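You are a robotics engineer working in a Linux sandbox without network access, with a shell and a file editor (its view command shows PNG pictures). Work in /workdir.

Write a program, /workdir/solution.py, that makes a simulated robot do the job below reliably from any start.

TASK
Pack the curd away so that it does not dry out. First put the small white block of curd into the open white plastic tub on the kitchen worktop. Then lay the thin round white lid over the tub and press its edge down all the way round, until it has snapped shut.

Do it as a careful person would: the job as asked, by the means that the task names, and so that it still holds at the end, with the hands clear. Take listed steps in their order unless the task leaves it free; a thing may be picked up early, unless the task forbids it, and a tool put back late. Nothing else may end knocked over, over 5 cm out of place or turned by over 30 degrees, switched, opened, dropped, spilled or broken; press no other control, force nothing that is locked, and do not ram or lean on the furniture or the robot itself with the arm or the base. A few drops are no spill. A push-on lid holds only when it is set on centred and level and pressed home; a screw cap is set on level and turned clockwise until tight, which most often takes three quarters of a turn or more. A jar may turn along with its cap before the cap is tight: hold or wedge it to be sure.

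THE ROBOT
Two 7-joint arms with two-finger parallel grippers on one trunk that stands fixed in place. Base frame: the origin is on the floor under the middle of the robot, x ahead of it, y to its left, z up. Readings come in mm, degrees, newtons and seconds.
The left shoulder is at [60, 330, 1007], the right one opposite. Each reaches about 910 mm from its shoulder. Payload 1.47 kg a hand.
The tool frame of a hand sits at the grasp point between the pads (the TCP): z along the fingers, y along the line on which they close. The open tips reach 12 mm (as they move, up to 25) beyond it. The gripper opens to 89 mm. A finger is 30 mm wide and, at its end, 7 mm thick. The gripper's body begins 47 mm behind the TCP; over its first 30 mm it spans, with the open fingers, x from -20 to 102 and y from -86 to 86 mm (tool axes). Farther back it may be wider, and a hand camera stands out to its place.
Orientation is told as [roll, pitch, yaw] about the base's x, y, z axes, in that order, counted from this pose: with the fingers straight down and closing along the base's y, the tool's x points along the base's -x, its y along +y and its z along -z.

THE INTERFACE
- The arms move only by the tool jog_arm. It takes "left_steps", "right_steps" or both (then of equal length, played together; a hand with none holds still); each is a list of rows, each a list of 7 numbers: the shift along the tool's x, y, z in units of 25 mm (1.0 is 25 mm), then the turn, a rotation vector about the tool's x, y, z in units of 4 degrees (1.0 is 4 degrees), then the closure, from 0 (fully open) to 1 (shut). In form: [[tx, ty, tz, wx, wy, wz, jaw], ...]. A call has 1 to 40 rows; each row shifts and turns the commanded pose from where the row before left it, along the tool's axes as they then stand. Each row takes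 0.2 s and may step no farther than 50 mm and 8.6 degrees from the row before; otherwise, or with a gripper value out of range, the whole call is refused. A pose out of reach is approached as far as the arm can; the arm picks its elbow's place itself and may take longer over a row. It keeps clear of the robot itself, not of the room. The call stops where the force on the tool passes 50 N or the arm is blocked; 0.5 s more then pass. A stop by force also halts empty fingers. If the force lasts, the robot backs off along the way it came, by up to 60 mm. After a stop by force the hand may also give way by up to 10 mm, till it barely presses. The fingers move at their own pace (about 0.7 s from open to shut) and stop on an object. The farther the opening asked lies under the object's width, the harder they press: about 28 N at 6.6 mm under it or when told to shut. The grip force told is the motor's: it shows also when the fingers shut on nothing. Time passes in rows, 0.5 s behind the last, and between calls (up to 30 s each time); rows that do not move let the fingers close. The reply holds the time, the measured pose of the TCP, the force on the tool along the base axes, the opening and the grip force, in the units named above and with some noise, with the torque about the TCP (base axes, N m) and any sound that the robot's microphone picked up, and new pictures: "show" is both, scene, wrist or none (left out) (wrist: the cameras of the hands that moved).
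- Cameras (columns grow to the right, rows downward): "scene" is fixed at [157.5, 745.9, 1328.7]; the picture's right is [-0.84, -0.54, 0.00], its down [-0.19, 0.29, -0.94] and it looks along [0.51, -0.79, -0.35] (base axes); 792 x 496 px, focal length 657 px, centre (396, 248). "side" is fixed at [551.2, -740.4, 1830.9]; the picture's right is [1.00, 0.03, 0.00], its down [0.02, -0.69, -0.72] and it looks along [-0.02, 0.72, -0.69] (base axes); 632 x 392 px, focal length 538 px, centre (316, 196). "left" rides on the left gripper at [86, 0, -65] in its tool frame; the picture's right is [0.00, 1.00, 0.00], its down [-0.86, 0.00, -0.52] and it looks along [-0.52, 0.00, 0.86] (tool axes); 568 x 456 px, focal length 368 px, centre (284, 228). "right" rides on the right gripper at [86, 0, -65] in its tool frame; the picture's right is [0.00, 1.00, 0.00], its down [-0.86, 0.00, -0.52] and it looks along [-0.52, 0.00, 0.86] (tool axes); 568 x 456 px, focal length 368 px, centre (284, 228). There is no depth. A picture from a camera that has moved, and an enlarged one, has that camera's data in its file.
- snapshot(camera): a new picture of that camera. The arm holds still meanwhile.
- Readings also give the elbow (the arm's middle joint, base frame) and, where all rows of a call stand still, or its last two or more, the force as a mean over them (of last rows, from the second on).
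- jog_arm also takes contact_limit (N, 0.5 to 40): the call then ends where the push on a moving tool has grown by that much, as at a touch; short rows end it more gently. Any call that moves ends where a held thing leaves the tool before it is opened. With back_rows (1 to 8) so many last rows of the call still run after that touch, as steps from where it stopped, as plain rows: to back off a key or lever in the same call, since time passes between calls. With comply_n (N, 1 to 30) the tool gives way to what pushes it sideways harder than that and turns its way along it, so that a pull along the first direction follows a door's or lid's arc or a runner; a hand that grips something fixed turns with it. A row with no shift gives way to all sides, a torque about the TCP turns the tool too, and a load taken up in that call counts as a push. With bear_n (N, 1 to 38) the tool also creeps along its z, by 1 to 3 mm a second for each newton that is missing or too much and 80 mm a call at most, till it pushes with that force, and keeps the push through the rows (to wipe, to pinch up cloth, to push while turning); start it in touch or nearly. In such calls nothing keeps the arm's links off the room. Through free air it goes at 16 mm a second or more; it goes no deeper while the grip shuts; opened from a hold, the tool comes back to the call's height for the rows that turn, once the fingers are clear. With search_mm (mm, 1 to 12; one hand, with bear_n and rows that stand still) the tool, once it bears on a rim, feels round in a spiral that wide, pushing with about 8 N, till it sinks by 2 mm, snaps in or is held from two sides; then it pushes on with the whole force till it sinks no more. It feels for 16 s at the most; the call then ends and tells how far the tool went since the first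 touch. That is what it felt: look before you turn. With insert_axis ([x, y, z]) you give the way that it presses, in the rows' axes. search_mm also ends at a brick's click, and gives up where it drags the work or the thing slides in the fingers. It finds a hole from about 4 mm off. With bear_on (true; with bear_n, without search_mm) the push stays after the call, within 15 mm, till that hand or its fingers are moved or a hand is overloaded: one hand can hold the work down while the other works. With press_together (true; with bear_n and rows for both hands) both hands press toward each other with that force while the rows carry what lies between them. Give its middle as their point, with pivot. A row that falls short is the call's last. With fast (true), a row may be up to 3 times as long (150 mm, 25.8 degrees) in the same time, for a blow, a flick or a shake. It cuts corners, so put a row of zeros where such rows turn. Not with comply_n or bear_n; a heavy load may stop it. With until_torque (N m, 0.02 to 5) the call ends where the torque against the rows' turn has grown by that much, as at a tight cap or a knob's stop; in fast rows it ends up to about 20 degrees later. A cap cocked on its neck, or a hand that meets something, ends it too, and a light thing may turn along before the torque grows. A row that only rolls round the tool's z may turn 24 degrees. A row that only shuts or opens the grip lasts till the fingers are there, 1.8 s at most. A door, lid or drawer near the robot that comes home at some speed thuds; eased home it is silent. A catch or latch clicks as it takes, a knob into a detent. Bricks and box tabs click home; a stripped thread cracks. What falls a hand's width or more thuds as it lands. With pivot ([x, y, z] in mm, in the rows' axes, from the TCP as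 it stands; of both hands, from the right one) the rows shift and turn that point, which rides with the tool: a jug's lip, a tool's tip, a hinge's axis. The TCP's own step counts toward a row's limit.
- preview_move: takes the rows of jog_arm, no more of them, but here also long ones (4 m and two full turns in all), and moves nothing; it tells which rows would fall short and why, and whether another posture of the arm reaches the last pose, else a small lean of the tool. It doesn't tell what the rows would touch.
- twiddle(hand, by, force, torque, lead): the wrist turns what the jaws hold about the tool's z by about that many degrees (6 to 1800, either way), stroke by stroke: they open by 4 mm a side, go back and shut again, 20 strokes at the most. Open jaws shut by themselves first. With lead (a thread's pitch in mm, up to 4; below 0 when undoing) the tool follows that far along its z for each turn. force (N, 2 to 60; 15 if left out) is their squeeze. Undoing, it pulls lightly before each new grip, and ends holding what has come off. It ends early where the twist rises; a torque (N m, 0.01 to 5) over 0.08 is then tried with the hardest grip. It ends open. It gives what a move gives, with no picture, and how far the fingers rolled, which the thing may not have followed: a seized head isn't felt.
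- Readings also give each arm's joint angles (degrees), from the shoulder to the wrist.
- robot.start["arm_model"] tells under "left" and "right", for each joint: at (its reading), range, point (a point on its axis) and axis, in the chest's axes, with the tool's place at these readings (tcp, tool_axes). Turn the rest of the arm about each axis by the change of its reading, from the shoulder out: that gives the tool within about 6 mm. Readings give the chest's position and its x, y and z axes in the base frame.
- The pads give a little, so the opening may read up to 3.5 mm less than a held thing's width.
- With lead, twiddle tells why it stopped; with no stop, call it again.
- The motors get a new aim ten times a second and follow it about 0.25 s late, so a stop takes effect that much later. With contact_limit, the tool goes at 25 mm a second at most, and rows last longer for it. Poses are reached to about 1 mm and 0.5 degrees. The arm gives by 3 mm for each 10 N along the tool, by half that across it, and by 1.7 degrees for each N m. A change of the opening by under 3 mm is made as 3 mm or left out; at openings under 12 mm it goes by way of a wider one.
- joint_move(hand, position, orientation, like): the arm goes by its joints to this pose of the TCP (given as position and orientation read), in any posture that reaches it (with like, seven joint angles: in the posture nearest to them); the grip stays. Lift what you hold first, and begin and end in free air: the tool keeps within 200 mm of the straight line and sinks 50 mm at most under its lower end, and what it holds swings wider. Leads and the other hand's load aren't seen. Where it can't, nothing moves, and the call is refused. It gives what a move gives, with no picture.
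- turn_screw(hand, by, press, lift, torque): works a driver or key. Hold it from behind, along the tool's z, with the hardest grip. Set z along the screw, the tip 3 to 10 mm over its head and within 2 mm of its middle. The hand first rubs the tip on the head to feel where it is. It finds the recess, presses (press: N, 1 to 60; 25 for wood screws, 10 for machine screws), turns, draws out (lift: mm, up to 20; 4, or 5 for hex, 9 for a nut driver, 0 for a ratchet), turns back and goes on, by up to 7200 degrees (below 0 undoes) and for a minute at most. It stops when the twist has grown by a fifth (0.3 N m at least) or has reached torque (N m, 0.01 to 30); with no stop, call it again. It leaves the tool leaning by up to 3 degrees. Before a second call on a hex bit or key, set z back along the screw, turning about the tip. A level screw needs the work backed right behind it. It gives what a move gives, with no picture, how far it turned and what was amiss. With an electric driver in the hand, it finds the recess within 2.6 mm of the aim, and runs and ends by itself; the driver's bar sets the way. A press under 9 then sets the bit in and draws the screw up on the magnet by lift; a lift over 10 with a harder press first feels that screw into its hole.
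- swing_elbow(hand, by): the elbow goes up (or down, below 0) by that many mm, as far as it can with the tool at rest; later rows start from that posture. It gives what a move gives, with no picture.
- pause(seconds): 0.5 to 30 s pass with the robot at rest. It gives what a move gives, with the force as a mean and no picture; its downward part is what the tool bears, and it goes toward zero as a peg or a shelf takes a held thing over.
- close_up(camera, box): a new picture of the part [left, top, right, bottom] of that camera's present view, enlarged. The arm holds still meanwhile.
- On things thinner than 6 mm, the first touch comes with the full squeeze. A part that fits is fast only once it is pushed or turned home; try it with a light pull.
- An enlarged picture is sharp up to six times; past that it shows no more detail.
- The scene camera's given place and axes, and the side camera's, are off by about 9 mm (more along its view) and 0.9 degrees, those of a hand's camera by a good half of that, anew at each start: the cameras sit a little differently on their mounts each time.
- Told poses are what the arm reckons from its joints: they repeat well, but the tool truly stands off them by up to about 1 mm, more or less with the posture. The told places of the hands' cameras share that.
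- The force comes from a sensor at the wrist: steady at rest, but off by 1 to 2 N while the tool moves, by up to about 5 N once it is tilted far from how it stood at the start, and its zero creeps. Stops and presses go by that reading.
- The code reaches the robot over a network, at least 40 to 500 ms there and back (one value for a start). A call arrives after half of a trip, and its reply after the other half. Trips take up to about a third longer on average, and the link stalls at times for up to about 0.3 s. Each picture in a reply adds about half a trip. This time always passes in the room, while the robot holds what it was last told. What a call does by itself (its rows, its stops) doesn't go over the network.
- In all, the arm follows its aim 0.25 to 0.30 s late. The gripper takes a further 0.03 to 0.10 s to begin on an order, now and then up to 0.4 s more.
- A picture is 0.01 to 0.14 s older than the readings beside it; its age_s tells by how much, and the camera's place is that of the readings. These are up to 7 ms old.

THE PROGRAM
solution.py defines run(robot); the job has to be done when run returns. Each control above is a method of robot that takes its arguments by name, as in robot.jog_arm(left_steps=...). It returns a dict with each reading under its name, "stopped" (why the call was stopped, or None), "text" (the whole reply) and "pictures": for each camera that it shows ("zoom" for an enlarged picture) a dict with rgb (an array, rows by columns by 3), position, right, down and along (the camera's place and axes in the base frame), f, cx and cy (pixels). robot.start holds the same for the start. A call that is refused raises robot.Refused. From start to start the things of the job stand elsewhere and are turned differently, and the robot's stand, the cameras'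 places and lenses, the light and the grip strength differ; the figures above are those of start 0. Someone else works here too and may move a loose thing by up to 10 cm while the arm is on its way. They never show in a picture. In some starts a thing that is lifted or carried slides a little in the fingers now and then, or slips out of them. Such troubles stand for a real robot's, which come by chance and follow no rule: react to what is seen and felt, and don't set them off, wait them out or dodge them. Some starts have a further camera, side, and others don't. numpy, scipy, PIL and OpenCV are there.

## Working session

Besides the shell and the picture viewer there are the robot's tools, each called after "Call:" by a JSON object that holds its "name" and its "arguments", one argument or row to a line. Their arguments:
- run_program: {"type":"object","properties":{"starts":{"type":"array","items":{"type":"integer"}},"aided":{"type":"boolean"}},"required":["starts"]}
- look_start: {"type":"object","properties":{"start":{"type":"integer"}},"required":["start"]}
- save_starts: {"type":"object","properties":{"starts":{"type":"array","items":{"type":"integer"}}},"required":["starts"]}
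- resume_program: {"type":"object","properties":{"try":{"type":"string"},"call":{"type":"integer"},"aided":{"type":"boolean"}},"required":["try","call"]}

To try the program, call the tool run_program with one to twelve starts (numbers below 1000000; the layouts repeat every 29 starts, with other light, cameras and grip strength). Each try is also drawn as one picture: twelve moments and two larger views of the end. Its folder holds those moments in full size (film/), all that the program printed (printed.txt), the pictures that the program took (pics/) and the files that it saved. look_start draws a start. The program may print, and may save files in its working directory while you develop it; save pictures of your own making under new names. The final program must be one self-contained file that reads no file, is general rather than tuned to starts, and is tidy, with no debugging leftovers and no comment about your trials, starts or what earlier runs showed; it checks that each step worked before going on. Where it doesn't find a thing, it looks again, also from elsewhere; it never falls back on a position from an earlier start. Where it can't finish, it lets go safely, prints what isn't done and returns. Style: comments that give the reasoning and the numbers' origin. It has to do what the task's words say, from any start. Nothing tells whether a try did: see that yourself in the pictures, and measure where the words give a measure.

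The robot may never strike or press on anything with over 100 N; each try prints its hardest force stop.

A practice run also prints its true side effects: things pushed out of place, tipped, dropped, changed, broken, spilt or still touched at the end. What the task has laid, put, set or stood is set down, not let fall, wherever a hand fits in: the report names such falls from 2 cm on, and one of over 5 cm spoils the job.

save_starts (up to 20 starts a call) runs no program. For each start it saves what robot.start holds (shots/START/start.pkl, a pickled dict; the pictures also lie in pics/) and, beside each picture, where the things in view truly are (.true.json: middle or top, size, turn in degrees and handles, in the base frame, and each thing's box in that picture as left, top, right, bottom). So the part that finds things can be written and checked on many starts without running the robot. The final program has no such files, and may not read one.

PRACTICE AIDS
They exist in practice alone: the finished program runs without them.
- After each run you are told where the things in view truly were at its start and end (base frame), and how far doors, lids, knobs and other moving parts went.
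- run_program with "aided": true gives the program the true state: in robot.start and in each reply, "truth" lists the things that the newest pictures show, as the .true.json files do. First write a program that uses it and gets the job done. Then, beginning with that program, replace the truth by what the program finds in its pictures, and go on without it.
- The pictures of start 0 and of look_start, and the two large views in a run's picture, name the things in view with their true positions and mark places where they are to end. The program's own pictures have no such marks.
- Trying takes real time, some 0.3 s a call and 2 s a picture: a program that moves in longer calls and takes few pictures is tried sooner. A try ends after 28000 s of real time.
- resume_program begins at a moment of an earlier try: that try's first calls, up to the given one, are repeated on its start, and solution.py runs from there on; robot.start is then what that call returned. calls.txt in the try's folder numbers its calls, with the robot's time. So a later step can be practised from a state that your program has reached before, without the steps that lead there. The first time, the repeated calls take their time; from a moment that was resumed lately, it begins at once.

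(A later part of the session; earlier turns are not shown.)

```bash
cd /workdir/dev; ls -la; cat p1_base.py
```

```text
total 120
drwxr-xr-x 2 agent agent  4096 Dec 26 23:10 .
drwxr-xr-x 8 agent agent  4096 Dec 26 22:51 ..
-rw-r--r-- 1 agent agent   848 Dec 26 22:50 e1.py
-rw-r--r-- 1 agent agent   850 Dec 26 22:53 e2.py
-rw-r--r-- 1 agent agent   636 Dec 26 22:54 e3.py
-rw-r--r-- 1 agent agent   650 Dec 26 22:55 e4.py
-rw-r--r-- 1 agent agent   657 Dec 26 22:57 e5.py
-rw-r--r-- 1 agent agent   488 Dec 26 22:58 e6.py
-rw-r--r-- 1 agent agent   836 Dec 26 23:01 e7.py
-rw-r--r-- 1 agent agent   823 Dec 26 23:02 e8.py
-rw-r--r-- 1 agent agent   939 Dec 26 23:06 e9.py
-rwxr-xr-x 1 agent agent   110 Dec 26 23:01 last.sh
-rw-r--r-- 1 agent agent  5566 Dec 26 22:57 lib.py
-rwxr-xr-x 1 agent agent    93 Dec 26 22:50 mk.sh
-rw-r--r-- 1 agent agent   439 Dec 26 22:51 mont.py
-rw-r--r-- 1 agent agent 11817 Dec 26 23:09 p1_base.py
-rw-r--r-- 1 agent agent  5745 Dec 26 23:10 p2_robot.py
-rw-r--r-- 1 agent agent  5170 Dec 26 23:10 p3_vision.py
-rw-r--r-- 1 agent agent   901 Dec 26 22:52 t1.py
-rw-r--r-- 1 agent agent   860 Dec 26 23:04 t2.py
-rw-r--r-- 1 agent agent   959 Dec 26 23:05 t3.py
-rw-r--r-- 1 agent agent  1159 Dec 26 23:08 t4.py
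-rw-r--r-- 1 agent agent   676 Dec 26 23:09 t5.py
-rw-r--r-- 1 agent agent   675 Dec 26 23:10 t6.py
"""Put the curd into the tub, lay the lid on and press it shut.

Plan
  1. Look down on the worktop, find the furniture, tub, lid and curd, and correct the mounts
     of the two hand cameras from several views of a circle of known size.
  2. Take the curd gently by its top and lower it as far into the tub as the hand fits.
  3. The lid is wider than the jaws: draw it over the worktop's edge, pinch it by its faces,
     hook its far edge over the tub's rim and draw the fingers out.
  4. Press across the lid until it snaps, then press its edge down all the way round.
Each step is checked by camera or touch and repeated from a fresh look if it failed.

Units are mm, degrees and newtons, in the base frame unless the tool frame is named.
"""
import itertools

import cv2
import numpy as np
from scipy.optimize import least_squares
from scipy.spatial.transform import Rotation

# Measured sizes of the things.
TOP = 830.0                       # height of the worktop
RIM = TOP + 122.0                 # height of the tub's rim
TUB_FLOOR = TOP + 4.0
TUB_R, TUB_FOOT_R = 67.0, 59.0    # outer radius at the rim and at the foot
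LID_R, LID_H = 71.0, 9.7
LID_SEATED = RIM + 5.0            # the lid's top when its skirt hangs round the rim
CURD_W, CURD_H = 53.5, 40.0       # a lumpy block, 55 by 52 in plan

OPEN = 89.0                       # widest opening of the jaws
CAMERA = np.array([86.0, 0.0, -65.0])              # a hand's camera in the tool frame
CAMERA_AXES = np.array([[0.0, 1.0, 0.0], [-0.8557, 0.0, -0.5176], [-0.5176, 0.0, 0.8557]])
DOWN = np.diag([-1.0, 1.0, -1.0])                  # the tool's axes at orientation [0, 0, 0]
UP = np.array([0.0, 0.0, 1.0])
SIDE = {"left": 1, "right": -1}
OTHER = {"left": "right", "right": "left"}


class Failed(Exception):
    """A step could not be done; the message says why."""


# ---------------------------------------------------------------- geometry

def at(xy, z):
    return np.array([xy[0], xy[1], z], float)


def bearing(degrees):
    """Level unit vector(s) at this angle from the base's x."""
    a = np.radians(degrees)
    return np.stack([np.cos(a), np.sin(a), np.zeros_like(a)], -1)


def turn(vector):
    return Rotation.from_rotvec(vector, degrees=True).as_matrix()


def turn_between(a, b):
    """Rotation vector, in a's axes, that takes the axes a to the axes b."""
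    return Rotation.from_matrix(a.T @ b).as_rotvec(degrees=True)


def distance(a, b):
    """Distance in plan."""
    return float(np.hypot(a[0] - b[0], a[1] - b[1]))


def downward(yaw, lean=0.0, sideways=0.0):
    """Fingers down and the camera on the side opposite to the bearing `yaw`.

    `lean` swings the fingertips toward that bearing and keeps the closing line level;
    `sideways` swings them along the closing line.
    """
    return turn(UP * yaw) @ turn([sideways, 0, 0]) @ turn([0, -lean, 0]) @ DOWN


def level(heading, dip=0.0):
    """Fingers pointing along `heading`, `dip` below level, one over the other; camera on the left."""
    z = bearing(heading) * np.cos(np.radians(dip)) - UP * np.sin(np.radians(dip))
    x = bearing(heading + 90.0)
    return np.column_stack([x, np.cross(z, x), z])


def tip_reach(width):
    """How far the fingertips stand beyond the TCP. They swing on 55 mm links: 12 open, 25 nearly shut."""
    return np.sqrt(55.0 ** 2 - (width / 2 - 9.0) ** 2) - 30.0


def fingertip(axes, width):
    """From the TCP to the middle of the fingertips' lowest edge (a finger is 30 mm wide)."""
    return axes @ [-15.0 * np.clip(axes[2, 0] / 0.05, -1, 1), 0.0, tip_reach(width)]


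def hand_balls(width):
    """The hand as balls (x, y, z, radius) in the tool frame, measured from pictures of it."""
    tip, half = tip_reach(width), width / 2
    knuckle = np.array([48.0 + 0.37 * width, -46.0 - 0.0021 * width ** 2])
    root = np.array([half + 10, tip - 45])
    balls = []
    for s in (-1, 1):
        for x in (-11, 0, 11):
            balls += [(x, s * (half + 4), tip - 4, 4), (x, s * (half + 6), tip - 16, 6),
                      (x, s * (half + 6), tip - 30, 6)]
        balls += [(0, s * y, z, 7) for y, z in np.linspace(root, knuckle, 6)]
        balls += [(0, s * y, z, 8) for y, z in np.linspace(knuckle, (50, -80), 3)]
        balls += [(x, s * y, -57, 10) for x in (-13, 13) for y in (0, 21, 42)]
        balls += [(0, s * 22, -82, 30), (0, s * 17, -118, 35)]
        balls += [(-45, s * 8, z, 14) for z in (-91, -111)]           # box opposite the camera
    balls += [(0, 0, -155, 40), (0, 0, -195, 42)]                     # flange and wrist
    balls += [(45, 0, -113, 7), (58, 0, -104, 7), (71, 0, -96, 7)]    # the camera's strut
    balls += [(92, 0, -74, 22), (100, 0, -84, 20)]                    # the camera
    return np.array(balls, float)


def placed(balls, position, axes):
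    return np.column_stack([balls[:, :3] @ axes.T + position, balls[:, 3]])


class Arm:
    """Kinematics of one arm, from the model in robot.start."""

    def __init__(self, start, hand):
        model = start["arm_model"][hand]
        chest, origin = np.array(start["chest axes"]).T, np.array(start["chest position"])
        self.zero = np.array(model["at"])
        self.low, self.high = np.array(model["range"]).T
        self.points = np.array(model["point"]) @ chest.T + origin
        self.axes = np.array(model["axis"]) @ chest.T
        self.axes /= np.linalg.norm(self.axes, axis=1)[:, None]
        self.tcp = chest @ model["tcp"] + origin
        self.tool = chest @ np.array(model["tool_axes"]).T

    def forward(self, joints):
        """The TCP, the tool's axes, and each joint's point and axis."""
        rotation, shift, points, axes = np.eye(3), np.zeros(3), [], []
        for step, point, axis in zip(turn(self.axes * (joints - self.zero)[:, None]),
                                     self.points, self.axes):
            points.append(rotation @ point + shift)
            axes.append(rotation @ axis)
            shift = shift + rotation @ (point - step @ point)
            rotation = rotation @ step
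        return rotation @ self.tcp + shift, rotation @ self.tool, np.array(points), np.array(axes)

    def solve(self, position, axes, seed, relax=0):
        """Joint angles near `seed` for a pose, or None.

        For the first `relax` rounds the spare freedom lifts the elbow and keeps off the joints' ends.
        """
        joints, low, high = np.array(seed, float), self.low + 6, self.high - 6
        for k in range(relax + 25):
            tcp, tool, points, joint_axes = self.forward(joints)
            error = np.r_[(position - tcp) / 300, np.radians(tool @ turn_between(tool, axes))]
            if k >= relax and np.abs(error).max() < 0.002:
                return joints
            jacobian = np.vstack([np.cross(joint_axes, tcp - points).T / 300, joint_axes.T])
            wish = np.zeros(7)
            if k < relax:
                wish[:3] = 0.3 * np.cross(joint_axes[:3], points[3] - points[:3])[:, 2] / 300
                wish += 0.02 * (np.maximum(low + 15 - joints, 0) - np.maximum(joints - high + 15, 0))
            for _ in range(2):    # a joint that would pass its end is left out on the second go
                inverse = jacobian.T @ np.linalg.inv(jacobian @ jacobian.T + 1e-3 * np.eye(6))
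                step = np.degrees(inverse @ (error - jacobian @ wish) + wish)
                stuck = ((joints <= low) & (step < 0)) | ((joints >= high) & (step > 0))
                if not stuck.any():
                    break
                jacobian[:, stuck], wish[stuck] = 0, 0
            joints = np.clip(joints + step * min(1, 20 / (np.abs(step).max() + 1e-9)), low, high)
        return None

    def postures(self, position, axes):
        """Elbow-up postures for a pose: the wrist unflipped for a downward hand, flipped for a level one."""
        reach = position - self.points[0]
        swing = np.degrees(np.arctan2(reach[1], reach[0])) * np.sign(self.axes[0, 2])
        flat = axes[2, 2] > -0.35
        found = []
        for twist, bend in [(-140, 70), (140, 70)] if flat else [(0, 70)]:
            seed = np.array([swing, 25, 0, 120 if flat else 95, twist, bend, 0], float)
            _, tool, _, joint_axes = self.forward(seed)
            roll = turn_between(tool, axes)[2] * np.sign(joint_axes[6] @ tool[:, 2])
            for last in [roll] if abs(roll) < 130 else [roll, -roll]:
                seed[6] = np.clip(last, -160, 160)
                joints = self.solve(position, axes, seed, relax=20)
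                if joints is not None and joints[3] > 28:    # not quite stretched out
                    found.append(joints)
        return found

    def balls(self, joints):
        """Elbow, forearm and wrist as balls; the radii take in the motors' housings."""
        _, _, points, axes = self.forward(joints)
        elbow, wrist = points[3], points[5]
        kink = wrist - axes[4] * ((wrist - elbow) @ axes[4]) * 0.75
        head = points[6] + axes[6] * ((wrist - points[6]) @ axes[6])
        return np.array([[*elbow, 75], [*wrist, 68], [*head, 55]]
                        + [[*p, 55] for p in np.linspace(kink, wrist, 5)[:-1]])


class Room:
    """What the hands must keep clear of. The robot stands square to the worktop.

    Three landmarks are found in the pictures: the worktop's front edge, the seam between its
    two slabs (the wire rack is fixed to the right slab) and the crate's side (the stereo stands
    behind the crate). The sizes of the furniture are measured from them.
    """

    def __init__(self, edge, seam, crate):
        self.edge, self.seam, self.crate = edge, seam, crate
        self.end = seam - 615          # the worktop's right end
        self.stereo = crate - 240      # the stereo's right side
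        self.tub = None
        e, s = edge, self.stereo
        self.worktop = np.array([[e, 2000, -2000, 2000, 0, TOP]], float)
        self.furniture = np.array([
            [e + 266, 2000, s - 3, s + 283, TOP, 1168],                 # stereo
            [e + 250, 2000, s + 12, s + 268, 865, 965],                 # its cassette flaps
            [e + 240, 2000, s + 20, s + 260, 995, 1045],                # its knobs
            [e + 294, 2000, seam - 523, seam - 113, TOP, 1350],         # wire rack
            [e + 255, 2000, seam - 560, 2000, 1340, 2200],              # wall cupboards
            [e - 12, e + 242, crate, crate + 420, TOP, 942],            # crate
            [e - 12, e + 30, crate, crate + 40, TOP, 1002],             # its corner posts
            [e + 200, e + 242, crate, crate + 40, TOP, 1002],
            [e - 12, e + 242, crate + 380, crate + 420, TOP, 1002],
            [e + 60, e + 120, crate + 90, crate + 170, TOP, 945],       # the jar in it
            [e - 40, 2000, -2000, self.end - 30, 0, 1000],              # side table with baskets
            [-200, 135, -430, 430, 0, 742],                             # the robot's own stand
        ], float)

    def clearance(self, balls, tub=True, worktop=True):
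        """Smallest gap between the balls and the room."""
        boxes = np.vstack([self.furniture, self.worktop]) if worktop else self.furniture
        p, r = balls[:, None, :3], balls[:, 3]
        out = np.maximum(np.maximum(boxes[:, 0::2] - p, p - boxes[:, 1::2]), 0)
        gap = (np.linalg.norm(out, axis=2).min(1) - r).min()
        if tub and self.tub is not None:
            radial = np.maximum(np.hypot(*(balls[:, :2] - self.tub).T) - LID_R, 0)
            gap = min(gap, (np.hypot(radial, np.maximum(balls[:, 2] - LID_SEATED, 0)) - r).min())
        return float(gap)

    def on_worktop(self, x, y):
        """True where the bare worktop is in the open."""
        return ((x > self.edge) & (x < self.edge + 420) & (y > self.end) & (y < self.crate)
                & ((x < self.edge + 266) | (y < self.stereo)))
```

```bash
cd /workdir/dev; cat p2_robot.py; cat p3_vision.py; cat mk.sh last.sh mont.py
```

```text
# ---------------------------------------------------------------- moving

class Hands:
    """The robot's controls as moves to poses, with the latest readings."""

    def __init__(self, robot):
        self.robot = robot
        self.state = dict(robot.start)
        self.arms = {hand: Arm(robot.start, hand) for hand in SIDE}
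        self.asked = {hand: self.width(hand) for hand in SIDE}    # the opening last asked for
        self.mount = {hand: np.zeros(6) for hand in SIDE}         # correction of each camera
        self.room = None
        self.snapped = False

    def call(self, control, **arguments):
        reply = getattr(self.robot, control)(**arguments)
        self.state.update(reply)
        self.snapped |= any(line.startswith("heard") and "snap" in line
                            for line in reply["text"].splitlines())
        return reply

    def pose(self, hand):
        angles = self.state[hand + "_orientation"]
        return (np.array(self.state[hand + "_position"], float),
                Rotation.from_euler("xyz", angles, degrees=True).as_matrix() @ DOWN)

    def joints(self, hand):
        return np.array(self.state[hand + "_joint angles"], float)

    def width(self, hand):
        return self.state[hand + "_gripper_width"]

    def squeeze(self, hand):
        return self.state[hand + "_finger_force"]

    def lift_force(self, hand):
        return self.state[hand + "_contact_force"][2]

    def still(self, hand, count):
        return [[0.0] * 6 + [float(np.clip(1 - self.asked[hand] / OPEN, 0, 1))]] * count

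    def jog(self, hand, rows, **options):
        return self.call("jog_arm", **{hand + "_steps": rows}, **options)

    def grip(self, hand, width):
        self.asked[hand] = width
        self.jog(hand, self.still(hand, 3))

    def line(self, hand, position, axes=None, step=30.0, **options):
        """Straight to a pose, `step` mm a row. True if the move was stopped on the way."""
        start, now = self.pose(hand)
        spin = np.zeros(3) if axes is None else turn_between(now, axes)
        count = int(np.clip(np.ceil(max(np.linalg.norm(position - start) / step,
                                        np.linalg.norm(spin) / 7.0)), 1, 39))
        rows, rest = [], self.still(hand, 1)
        for _ in range(count):
            shift = now.T @ (position - start) / count
            rows.append([*map(float, shift / 25), *map(float, spin / count / 4), rest[0][6]])
            now = now @ turn(spin / count)
        return bool(self.jog(hand, rows + rest, **options)["stopped"])

    def move(self, hand, position, axes=None, step=30.0):
        """A straight move through free air, which has to arrive."""
        for _ in range(2):
            if self.line(hand, position, axes, step):
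                break
            if np.linalg.norm(self.pose(hand)[0] - position) < 3:
                return
        raise Failed(f"the {hand} hand did not get where it was sent")

    def shift(self, hand, by, step=15.0, **options):
        return self.line(hand, self.pose(hand)[0] + by, step=step, **options)

    def gap(self, hand, joints, width=None, **what):
        """Smallest gap between the room and the arm with its hand, in this posture."""
        arm = self.arms[hand]
        shape = hand_balls(self.asked[hand] if width is None else width)
        return min(self.room.clearance(placed(shape, *arm.forward(joints)[:2]), **what),
                   self.room.clearance(arm.balls(joints)))

    def posture(self, hand, position, axes, margin=20.0):
        """The posture with the highest elbow that keeps `margin` from the room, or None."""
        arm = self.arms[hand]
        free = [q for q in arm.postures(position, axes) if self.gap(hand, q) > margin]
        return max(free, key=lambda q: arm.forward(q)[2][3, 2], default=None)

    def transfer(self, hand, joints):
        """To a posture in free air, by the joints; by way of the robot's front if need be."""
        arm = self.arms[hand]

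        def drawn_back(q):
            position, axes = arm.forward(q)[:2]
            back = np.array([min(position[0], self.room.edge - 60), position[1], max(position[2], 1130)])
            return arm.solve(back, axes, q)

        def free(a, b):
            least = min(25.0, self.gap(hand, a), self.gap(hand, b)) - 1
            return all(self.gap(hand, q) > least for q in np.linspace(a, b, 25))

        now = self.joints(hand)
        first, last = drawn_back(now), drawn_back(joints)
        for route in ([joints], [first, joints], [last, joints], [first, last, joints]):
            if any(q is None for q in route) or not all(map(free, [self.joints(hand)] + route, route)):
                continue
            try:
                for q in route:
                    position, axes = arm.forward(q)[:2]
                    angles = Rotation.from_matrix(axes @ DOWN).as_euler("xyz", degrees=True)
                    if self.call("joint_move", hand=hand, position=position.tolist(),
                                 orientation=angles.tolist(), like=q.tolist())["stopped"]:
                        raise Failed(f"the {hand} arm met something on its way")
                return
            except self.robot.Refused:
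                continue
        raise Failed(f"no free way for the {hand} arm")

    def park(self, hand):
        """Out of the other hand's way, beside the robot and short of the worktop."""
        position = np.array([400.0, 480.0 * SIDE[hand], 1170.0])
        if np.linalg.norm(self.pose(hand)[0] - position) > 20:
            self.transfer(hand, self.posture(hand, position, downward(180, -20)))

    def picture(self, hand):
        return View(self.call("snapshot", camera=hand)["pictures"][hand], self.mount[hand])


# ---------------------------------------------------------------- seeing

class View:
    """A picture with its camera; `mount` (a shift and a turn in the camera's axes) corrects the told place."""

    def __init__(self, picture, mount):
        self.picture = picture
        told = np.array([picture["right"], picture["down"], picture["along"]], float)
        self.position = picture["position"] + mount[:3] @ told
        self.axes = turn(mount[3:]).T @ told
        self.f, self.centre = picture["f"], np.array([picture["cx"], picture["cy"]])
        self.rgb = picture["rgb"]

    def pixel(self, points):
        local = (points - self.position) @ self.axes.T
        return self.centre + self.f * local[..., :2] / np.maximum(local[..., 2:], 1.0)

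    def on_plane(self, pixels, z):
        rays = np.concatenate([(pixels - self.centre) / self.f, np.ones_like(pixels[..., :1])], -1) @ self.axes
        return self.position + rays * ((z - self.position[2]) / rays[..., 2])[..., None]

    def sample(self, points):
        """Colours (plus 12, to damp the grain in the dark) where a grid of points shows; NaN outside."""
        pixels = (self.pixel(points) - 0.5).astype(np.float32)
        smooth = cv2.GaussianBlur(self.rgb.astype(np.float32), (0, 0), 0.7) + 12
        return cv2.remap(smooth, pixels[..., 0], pixels[..., 1], cv2.INTER_LINEAR, borderValue=(np.nan,) * 3)

    def plan(self, z, xs, ys):
        """The picture as a map of the plane at height z: rows along x, columns along y."""
        x, y = np.meshgrid(xs, ys, indexing="ij")
        return self.sample(np.stack([x, y, np.full_like(x, z)], -1))


def brightness(colours):
    """On a log scale, so that differences do not depend on the light."""
    return np.log(colours.mean(-1))


class Ring:
    """A level circle found in a view: its centre, the edge points it rests on, and their share of the round."""

    def __init__(self, view, centre, radius, z):
        self.view, self.centre, self.share = view, np.array(centre, float), 0.0
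        around = bearing(np.arange(0, 360, 3.0))
        for band in (7.0, 3.0):
            heights = np.full(len(around), float(z))
            if radius == LID_R:    # where the lid's skirt faces the camera, its foot is the outline
                facing = around @ (view.position - at(self.centre, z)) > radius
                heights -= np.where(facing, LID_H, 1.0)
            offsets = np.arange(-band, band + 0.01, 0.25)
            points = at(self.centre, 0) + around[:, None] * (radius + offsets)[:, None]
            points[..., 2] = heights[:, None]
            slope = np.nan_to_num(np.gradient(brightness(view.sample(points)), 0.25, axis=1))
            slope = cv2.GaussianBlur(slope, (0, 0), 1.5, sigmaY=0.5)
            # White things end in a fall of brightness. The tub's rim may instead show as a
            # rise, 1 mm farther in, against its own shaded inside.
            strength = -slope if radius == LID_R else np.maximum(-slope, 0.6 * slope)
            best, rows = strength.argmax(1), np.arange(len(around))
            good = (strength[rows, best] > 0.015) & (best > 0) & (best < len(offsets) - 1)
            if good.sum() < 20:
                self.share = 0.0
                return
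            self.pixels = view.pixel(points[rows, best])[good]
            self.radii = (radius - 1.0 * (slope[rows, best] > 0))[good]
            self.heights = heights[good]
            self.centre = least_squares(lambda c: self.misfit(view, c), self.centre,
                                        loss="cauchy", f_scale=0.7).x
            self.share = float((np.abs(self.misfit(view, self.centre)) < 1.6).sum() / len(around))

    def misfit(self, view, centre):
        return np.hypot(*(view.on_plane(self.pixels, self.heights)[:, :2] - centre).T) - self.radii


def find_ring(view, radius, z, near, within):
    """The best circle of this radius at height z whose centre is within so many mm of `near`."""
    cell, half = 2.0, within + radius + 10
    xs, ys = (np.arange(c - half, c + half, cell) for c in near[:2])
    image = brightness(view.plan(z - (LID_H / 2 if radius == LID_R else 0), xs, ys))
    gx, gy = (np.nan_to_num(g) for g in np.gradient(image))
    # Every edge votes with its direction, doubled so that its sign does not matter; faint edges vote less.
    slope = gx + 1j * gy
    votes = slope ** 2 / (np.abs(slope) ** 2 + 0.02 ** 2)
    span = np.arange(-int(radius / cell) - 3, int(radius / cell) + 4) * cell
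    spoke = span[:, None] + 1j * span[None, :]
    kernel = np.exp(-((np.abs(spoke) - radius) / 2.5) ** 2) * np.exp(2j * np.angle(spoke))
    score = sum(cv2.filter2D(part(votes).astype(np.float32), -1, part(kernel).astype(np.float32),
                             borderType=cv2.BORDER_CONSTANT) for part in (np.real, np.imag))
    score[np.hypot(xs[:, None] - near[0], ys[None, :] - near[1]) > within] = -np.inf
    rings = []
    for _ in range(3):
        i, j = np.unravel_index(score.argmax(), score.shape)
        rings.append(Ring(view, (xs[i], ys[j]), radius, z))
        score[max(i - 3, 0):i + 4, max(j - 3, 0):j + 4] = -np.inf
    return max(rings, key=lambda ring: ring.share)


#!/bin/bash
cd /workdir/dev; cat "$@" > ../solution.py; python3 -m py_compile ../solution.py
#!/bin/bash
cd /workdir/runs/; cat $(ls -d [0-9]* | tail -1)/printed.txt | head -${1:-30} | cut -c1-${2:-200}
import sys
from PIL import Image
# usage: mont.py out cols cellwidth files...
out,cols,w=sys.argv[1],int(sys.argv[2]),int(sys.argv[3]); fs=sys.argv[4:]
ims=[Image.open(f).convert('RGB') for f in fs]
ims=[i.resize((w,int(i.height*w/i.width)),Image.LANCZOS) for i in ims]
h=max(i.height for i in ims); rows=(len(ims)+cols-1)//cols
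M=Image.new('RGB',(w*cols,h*rows))
for k,i in enumerate(ims): M.paste(i,((k%cols)*w,(k//cols)*h))
M.save(out)
```

```bash
cd /workdir/dev; cat lib.py; cat e9.py e8.py e7.py; ls ../shots/0 ../shots/0/pics; cat ../shots/0/pics/000_left.true.json; nproc; free -g
```

```text
import numpy as np, cv2, pickle
from scipy.spatial.transform import Rotation as Rot
R0=np.diag([-1.,1,-1])
def rpy2R(o): return Rot.from_euler('xyz',o,degrees=True).as_matrix()@R0
def R2rpy(R): return Rot.from_matrix(R@R0).as_euler('xyz',degrees=True)
def ori(roll=0,pitch=0,yaw=0): return rpy2R([roll,pitch,yaw])
def jaw(w): return float(np.clip(1-w/89.,0,1))
class Bot:
    def __init__(s,robot):
        s.r=robot; s.last=robot.start; s.jaw={'left':0.,'right':0.}; s.n=0
        for h in s.jaw:
            w=s.last[h+'_gripper_width']
            s.jaw[h]=0. if w>87 else (1.0 if s.last[h+'_finger_force']>10 and w<20 else jaw(w))
    def pose(s,h): return np.array(s.last[h+'_position'],float),rpy2R(s.last[h+'_orientation'])
    def take(s,r):
        s.last={**s.last,**r}; return r
    def count(s,h,p,R,step,turn):
        p0,Ra=s.pose(h)
        if R is None: R=Ra
        a=np.degrees(np.linalg.norm(Rot.from_matrix(Ra.T@R).as_rotvec()))
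        return int(max(1,np.ceil(np.linalg.norm(np.array(p)-p0)/step),np.ceil(a/turn)))
    def rows(s,h,p,R,n):
        p0,Ra=s.pose(h)
        if R is None: R=Ra
        rv=Rot.from_matrix(Ra.T@R).as_rotvec()/n; d=(np.array(p,float)-p0)/n
        out=[];C=Ra
        for i in range(n):
            out.append([*(C.T@d/25),*(np.degrees(rv)/4),s.jaw[h]]); C=C@Rot.from_rotvec(rv).as_matrix()
        return [[float(x) for x in r] for r in out]
    def go(s,left=None,right=None,step=35,turn=7.5,hold=0,**kw):
        T={h:t for h,t in (('left',left),('right',right)) if t is not None}
        n=max(s.count(h,*t,step,turn) for h,t in T.items())
        n=min(n,40-hold)
        a={h+'_steps':s.rows(h,*t,n)+[[0]*6+[s.jaw[h]]]*hold for h,t in T.items()}
        r=s.take(s.r.jog_arm(**a,**kw))
        s.log('go',T,r); return r
    def log(s,what,T,r):
        f=lambda v:','.join('%g'%x for x in v)
        tr=' | '.join('%s %s t%s z%s'%(t['name'][-3:],f(t['centre']),t['tilt'],f(t['foot_top_z'])) for t in r.get('truth',[]) if t['name'] in s.watch)
        for h in T:
            print(what,h[0],r['time'],'p',f(r[h+'_position']),'o',f(r[h+'_orientation']),'F',f(r[h+'_contact_force']),'w',r[h+'_gripper_width'],'ff',r[h+'_finger_force'],'STOP' if r['stopped'] else '','|',tr)
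        ex=[l for l in r['text'].split('\n') if not l.startswith(('left_','right_','time','chest','truth')) and 'joints allow' not in l and 'as much as was asked' not in l]
        if ex: print('   >>',[e[:200] for e in ex])
    watch=('cream tub cap','cream tub')
    def grip(s,h,w,rows=1,**kw):
        s.jaw[h]=jaw(w)
        r=s.take(s.r.jog_arm(**{h+'_steps':[[0]*6+[s.jaw[h]]]*rows},**kw)); s.log('grip%.1f'%w,[h],r); return r
    def snap(s,c,name=None):
        r=s.r.snapshot(camera=c); p=r['pictures'][c]
        if name: pickle.dump(p,open(name+'.pkl','wb'))
        return p
    def zoom(s,c,box,name=None):
        r=s.r.close_up(camera=c,box=[int(b) for b in box]); p=r['pictures']['zoom']
        if name: pickle.dump(p,open(name+'.pkl','wb'))
        return p
def project(c,P):
    d=np.asarray(P,float)-c['position']; z=d@c['along']
    return np.stack([c['cx']+c['f']*(d@c['right'])/z,c['cy']+c['f']*(d@c['down'])/z],-1)
def boxaround(c,P,r):
    u=project(c,P); k=c['f']*r/((np.array(P)-c['position'])@c['along']); h,w=c['rgb'].shape[:2]
    return [max(0,u[0]-k),max(0,u[1]-k),min(w,u[0]+k),min(h,u[1]+k)]
def onplane(c,uv,z):
    uv=np.asarray(uv,float)
    d=c['along']+((uv[...,0:1]-c['cx'])*c['right']+(uv[...,1:2]-c['cy'])*c['down'])/c['f']
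    return c['position']+d*((z-c['position'][2])/d[...,2:3])
def level(heading,cam_left=True,dip=0):
    a=np.radians(heading); d=np.radians(dip)
    z=np.array([np.cos(a)*np.cos(d),np.sin(a)*np.cos(d),-np.sin(d)]); x=np.array([-np.sin(a),np.cos(a),0])*(1 if cam_left else -1)
    return np.column_stack([x,np.cross(z,x),z])
class Arm:
    def __init__(s,start,h):
        m=start['arm_model'][h]; C=np.array(start['chest axes']).T; c=np.array(start['chest position'])
        s.at=np.array(m['at']); s.rng=np.array(m['range']); s.pt=np.array(m['point'])@C.T+c; s.ax=np.array(m['axis'])@C.T
        s.ax/=np.linalg.norm(s.ax,axis=1)[:,None]
        s.tcp=C@np.array(m['tcp'])+c; s.R=C@np.array(m['tool_axes']).T
    def fk(s,q):
        R=np.eye(3);t=np.zeros(3);P=[];A=[]
        Rs=Rot.from_rotvec(s.ax*np.radians(q-s.at)[:,None]).as_matrix()
        for i in range(7):
            P.append(R@s.pt[i]+t);A.append(R@s.ax[i])
            t=t+R@(s.pt[i]-Rs[i]@s.pt[i]);R=R@Rs[i]
        return R@s.tcp+t,R@s.R,np.array(P),np.array(A)
    def ik(s,p,R,q0,it=60,up=0.3):
        q=np.array(q0,float)
        for k in range(it):
            p1,R1,P,A=s.fk(q)
            e=np.r_[(p-p1)/300,Rot.from_matrix(R@R1.T).as_rotvec()]
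            J=np.vstack([np.cross(A,p1-P).T/300,A.T])
            Ji=J.T@np.linalg.inv(J@J.T+1e-3*np.eye(6))
            g=np.zeros(7); g[:3]=np.cross(A[:3],P[3]-P[:3])[:,2]/300
            dq=Ji@e+(np.eye(7)-Ji@J)@g*(up if k<it-12 else 0)
            dq*=min(1,0.3/np.abs(dq).max())
            q=np.clip(q+np.degrees(dq),s.rng[:,0]+4,s.rng[:,1]-4)
        p1,R1,P,A=s.fk(q)
        return q,np.linalg.norm(p-p1),np.degrees(np.linalg.norm(Rot.from_matrix(R@R1.T).as_rotvec())),P
def tip(w): return 12+np.sqrt(55**2-(w/2-9)**2)-42.04
def truth(r,name):
    for t in r.get('truth',[]):
        if t['name']==name: return t
def jm(b,h,p,R,like):
    r=b.take(b.r.joint_move(hand=h,position=[float(x) for x in p],orientation=[float(x) for x in R2rpy(R)],like=[float(x) for x in like])); b.log('jm',[h],r); print('   q',r[h+'_joint angles']); return r
def run(robot):
    b=Bot(robot); b.watch=('curd block','cream tub')
    b.go(right=([350,-300,1200],ori()))
    R=ori(0,-8,5); b.jaw['left']=jaw(70)
    b.go(left=([640,295,1050],R),show='wrist')
    top=np.array([701,295,858.]); g=top-R[:,2]*tip(52)
    b.go(left=(g-R[:,2]*70,R),hold=1,show='wrist')
    b.go(left=(g,R),step=8,hold=1,show='wrist')
    for w in (62,58,55,52,49,46):
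        r=b.grip('left',w,rows=3)
        if r['left_finger_force']>4: break
    b.snap('left')
    b.go(left=(g+[0,0,30],R),step=6)
    b.go(left=(g+[-10,0,150],R),step=15,show='wrist')
    R=ori(0,0,40)
    b.go(left=([686,129,1030],R),step=20,show='wrist')
    b.go(left=([686,129,935],R),step=15,hold=1,show='wrist')
    b.go(left=([686,129,870],R),step=2,contact_limit=2,show='both')
    b.snap('side')
    w=b.last['left_gripper_width']
    for d in (3,6,9):
        b.grip('left',w+d,rows=3)
    b.go(left=([686,129,1030],R),step=15,show='wrist')
def run(robot):
    b=Bot(robot); b.watch=('cream tub cap',)
    r=robot.snapshot(camera='scene')
    R=ori(0,-15,0)
    C=np.array(truth(r,'cream tub cap')['centre'])*[1,1,0]
    b.grip('left',89)
    t=R@np.array([14,0,12.])
    b.go(left=(C-t+[0,0,962],R),hold=1)
    for f in (1,2,4,6,9,12,16,20,25):
        p,_=b.pose('left')
        b.go(left=(p,None),hold=10 if f>1 else 25,bear_n=f)
    r=b.go(left=(p+[0,0,55],R),step=15)
    b.grip('left',0)
    t=R@np.array([14,0,24.])
    for a in (180,90,0,-90):
        C=np.array(truth(r,'cream tub cap')['centre'])*[1,1,0]
        q=C+58*np.array([np.cos(np.radians(a)),np.sin(np.radians(a)),0])
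        b.go(left=(q-t+[0,0,970],R),hold=1)
        b.go(left=(q-t+[0,0,925],R),step=2,contact_limit=25)
        p,_=b.pose('left')
        r=b.go(left=(p+[0,0,45],R),step=15)
def run(robot):
    b=Bot(robot); b.watch=('cream tub cap',)
    b.jaw['left']=1
    r=robot.snapshot(camera='scene')
    R=ori(0,-15,0); t=R@np.array([14,0,24.])
    for a in (180,135,90,45,0,-45,-90,-135,180):
        C=np.array(truth(r,'cream tub cap')['centre'])*[1,1,0]
        q=C+55*np.array([np.cos(np.radians(a)),np.sin(np.radians(a)),0])
        b.go(left=(q-t+[0,0,970],R),hold=1)
        b.go(left=(q-t+[0,0,925],R),step=2,contact_limit=25)
        p,_=b.pose('left')
        r=b.go(left=(p+[0,0,45],R),step=15)
    C=np.array(truth(r,'cream tub cap')['centre'])*[1,1,0]
    b.grip('left',89)
    t=R@np.array([14,0,12.])
    b.go(left=(C-t+[0,0,970],R),hold=1)
    b.go(left=(C-t+[0,0,945],R),step=2,contact_limit=2)
    for f in (4,7,10,13,16,20,25):
        p,_=b.pose('left')
        b.go(left=(p,None),hold=6,bear_n=f)
../shots/0:
pics
start.pkl

../shots/0/pics:
000_left.json
000_left.png
000_left.true.json
000_right.json
000_right.png
000_right.true.json
000_scene.json
000_scene.png
000_scene.true.json
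000_side.json
000_side.png
000_side.true.json
{"time_s": 0.0, "things": [{"name": "curd block", "centre": [677.0, 315.0, 850.0], "size": [55.0, 52.0, 40.0], "yaw": -87.0, "tilt": 0, "foot_top_z": [830.0, 870.0], "box": [339, 310, 377, 349]}, {"name": "cream tub", "centre": [632.0, 72.0, 891.0], "size": [134.0, 134.0, 122.0], "yaw": -109.0, "tilt": 0, "foot_top_z": [830.0, 952.0], "box": [137, 267, 238, 400]}]}2
               total        used        free      shared  buff/cache   available
Mem:               3           0           3           0           0           3
Swap:              0           0           0
```

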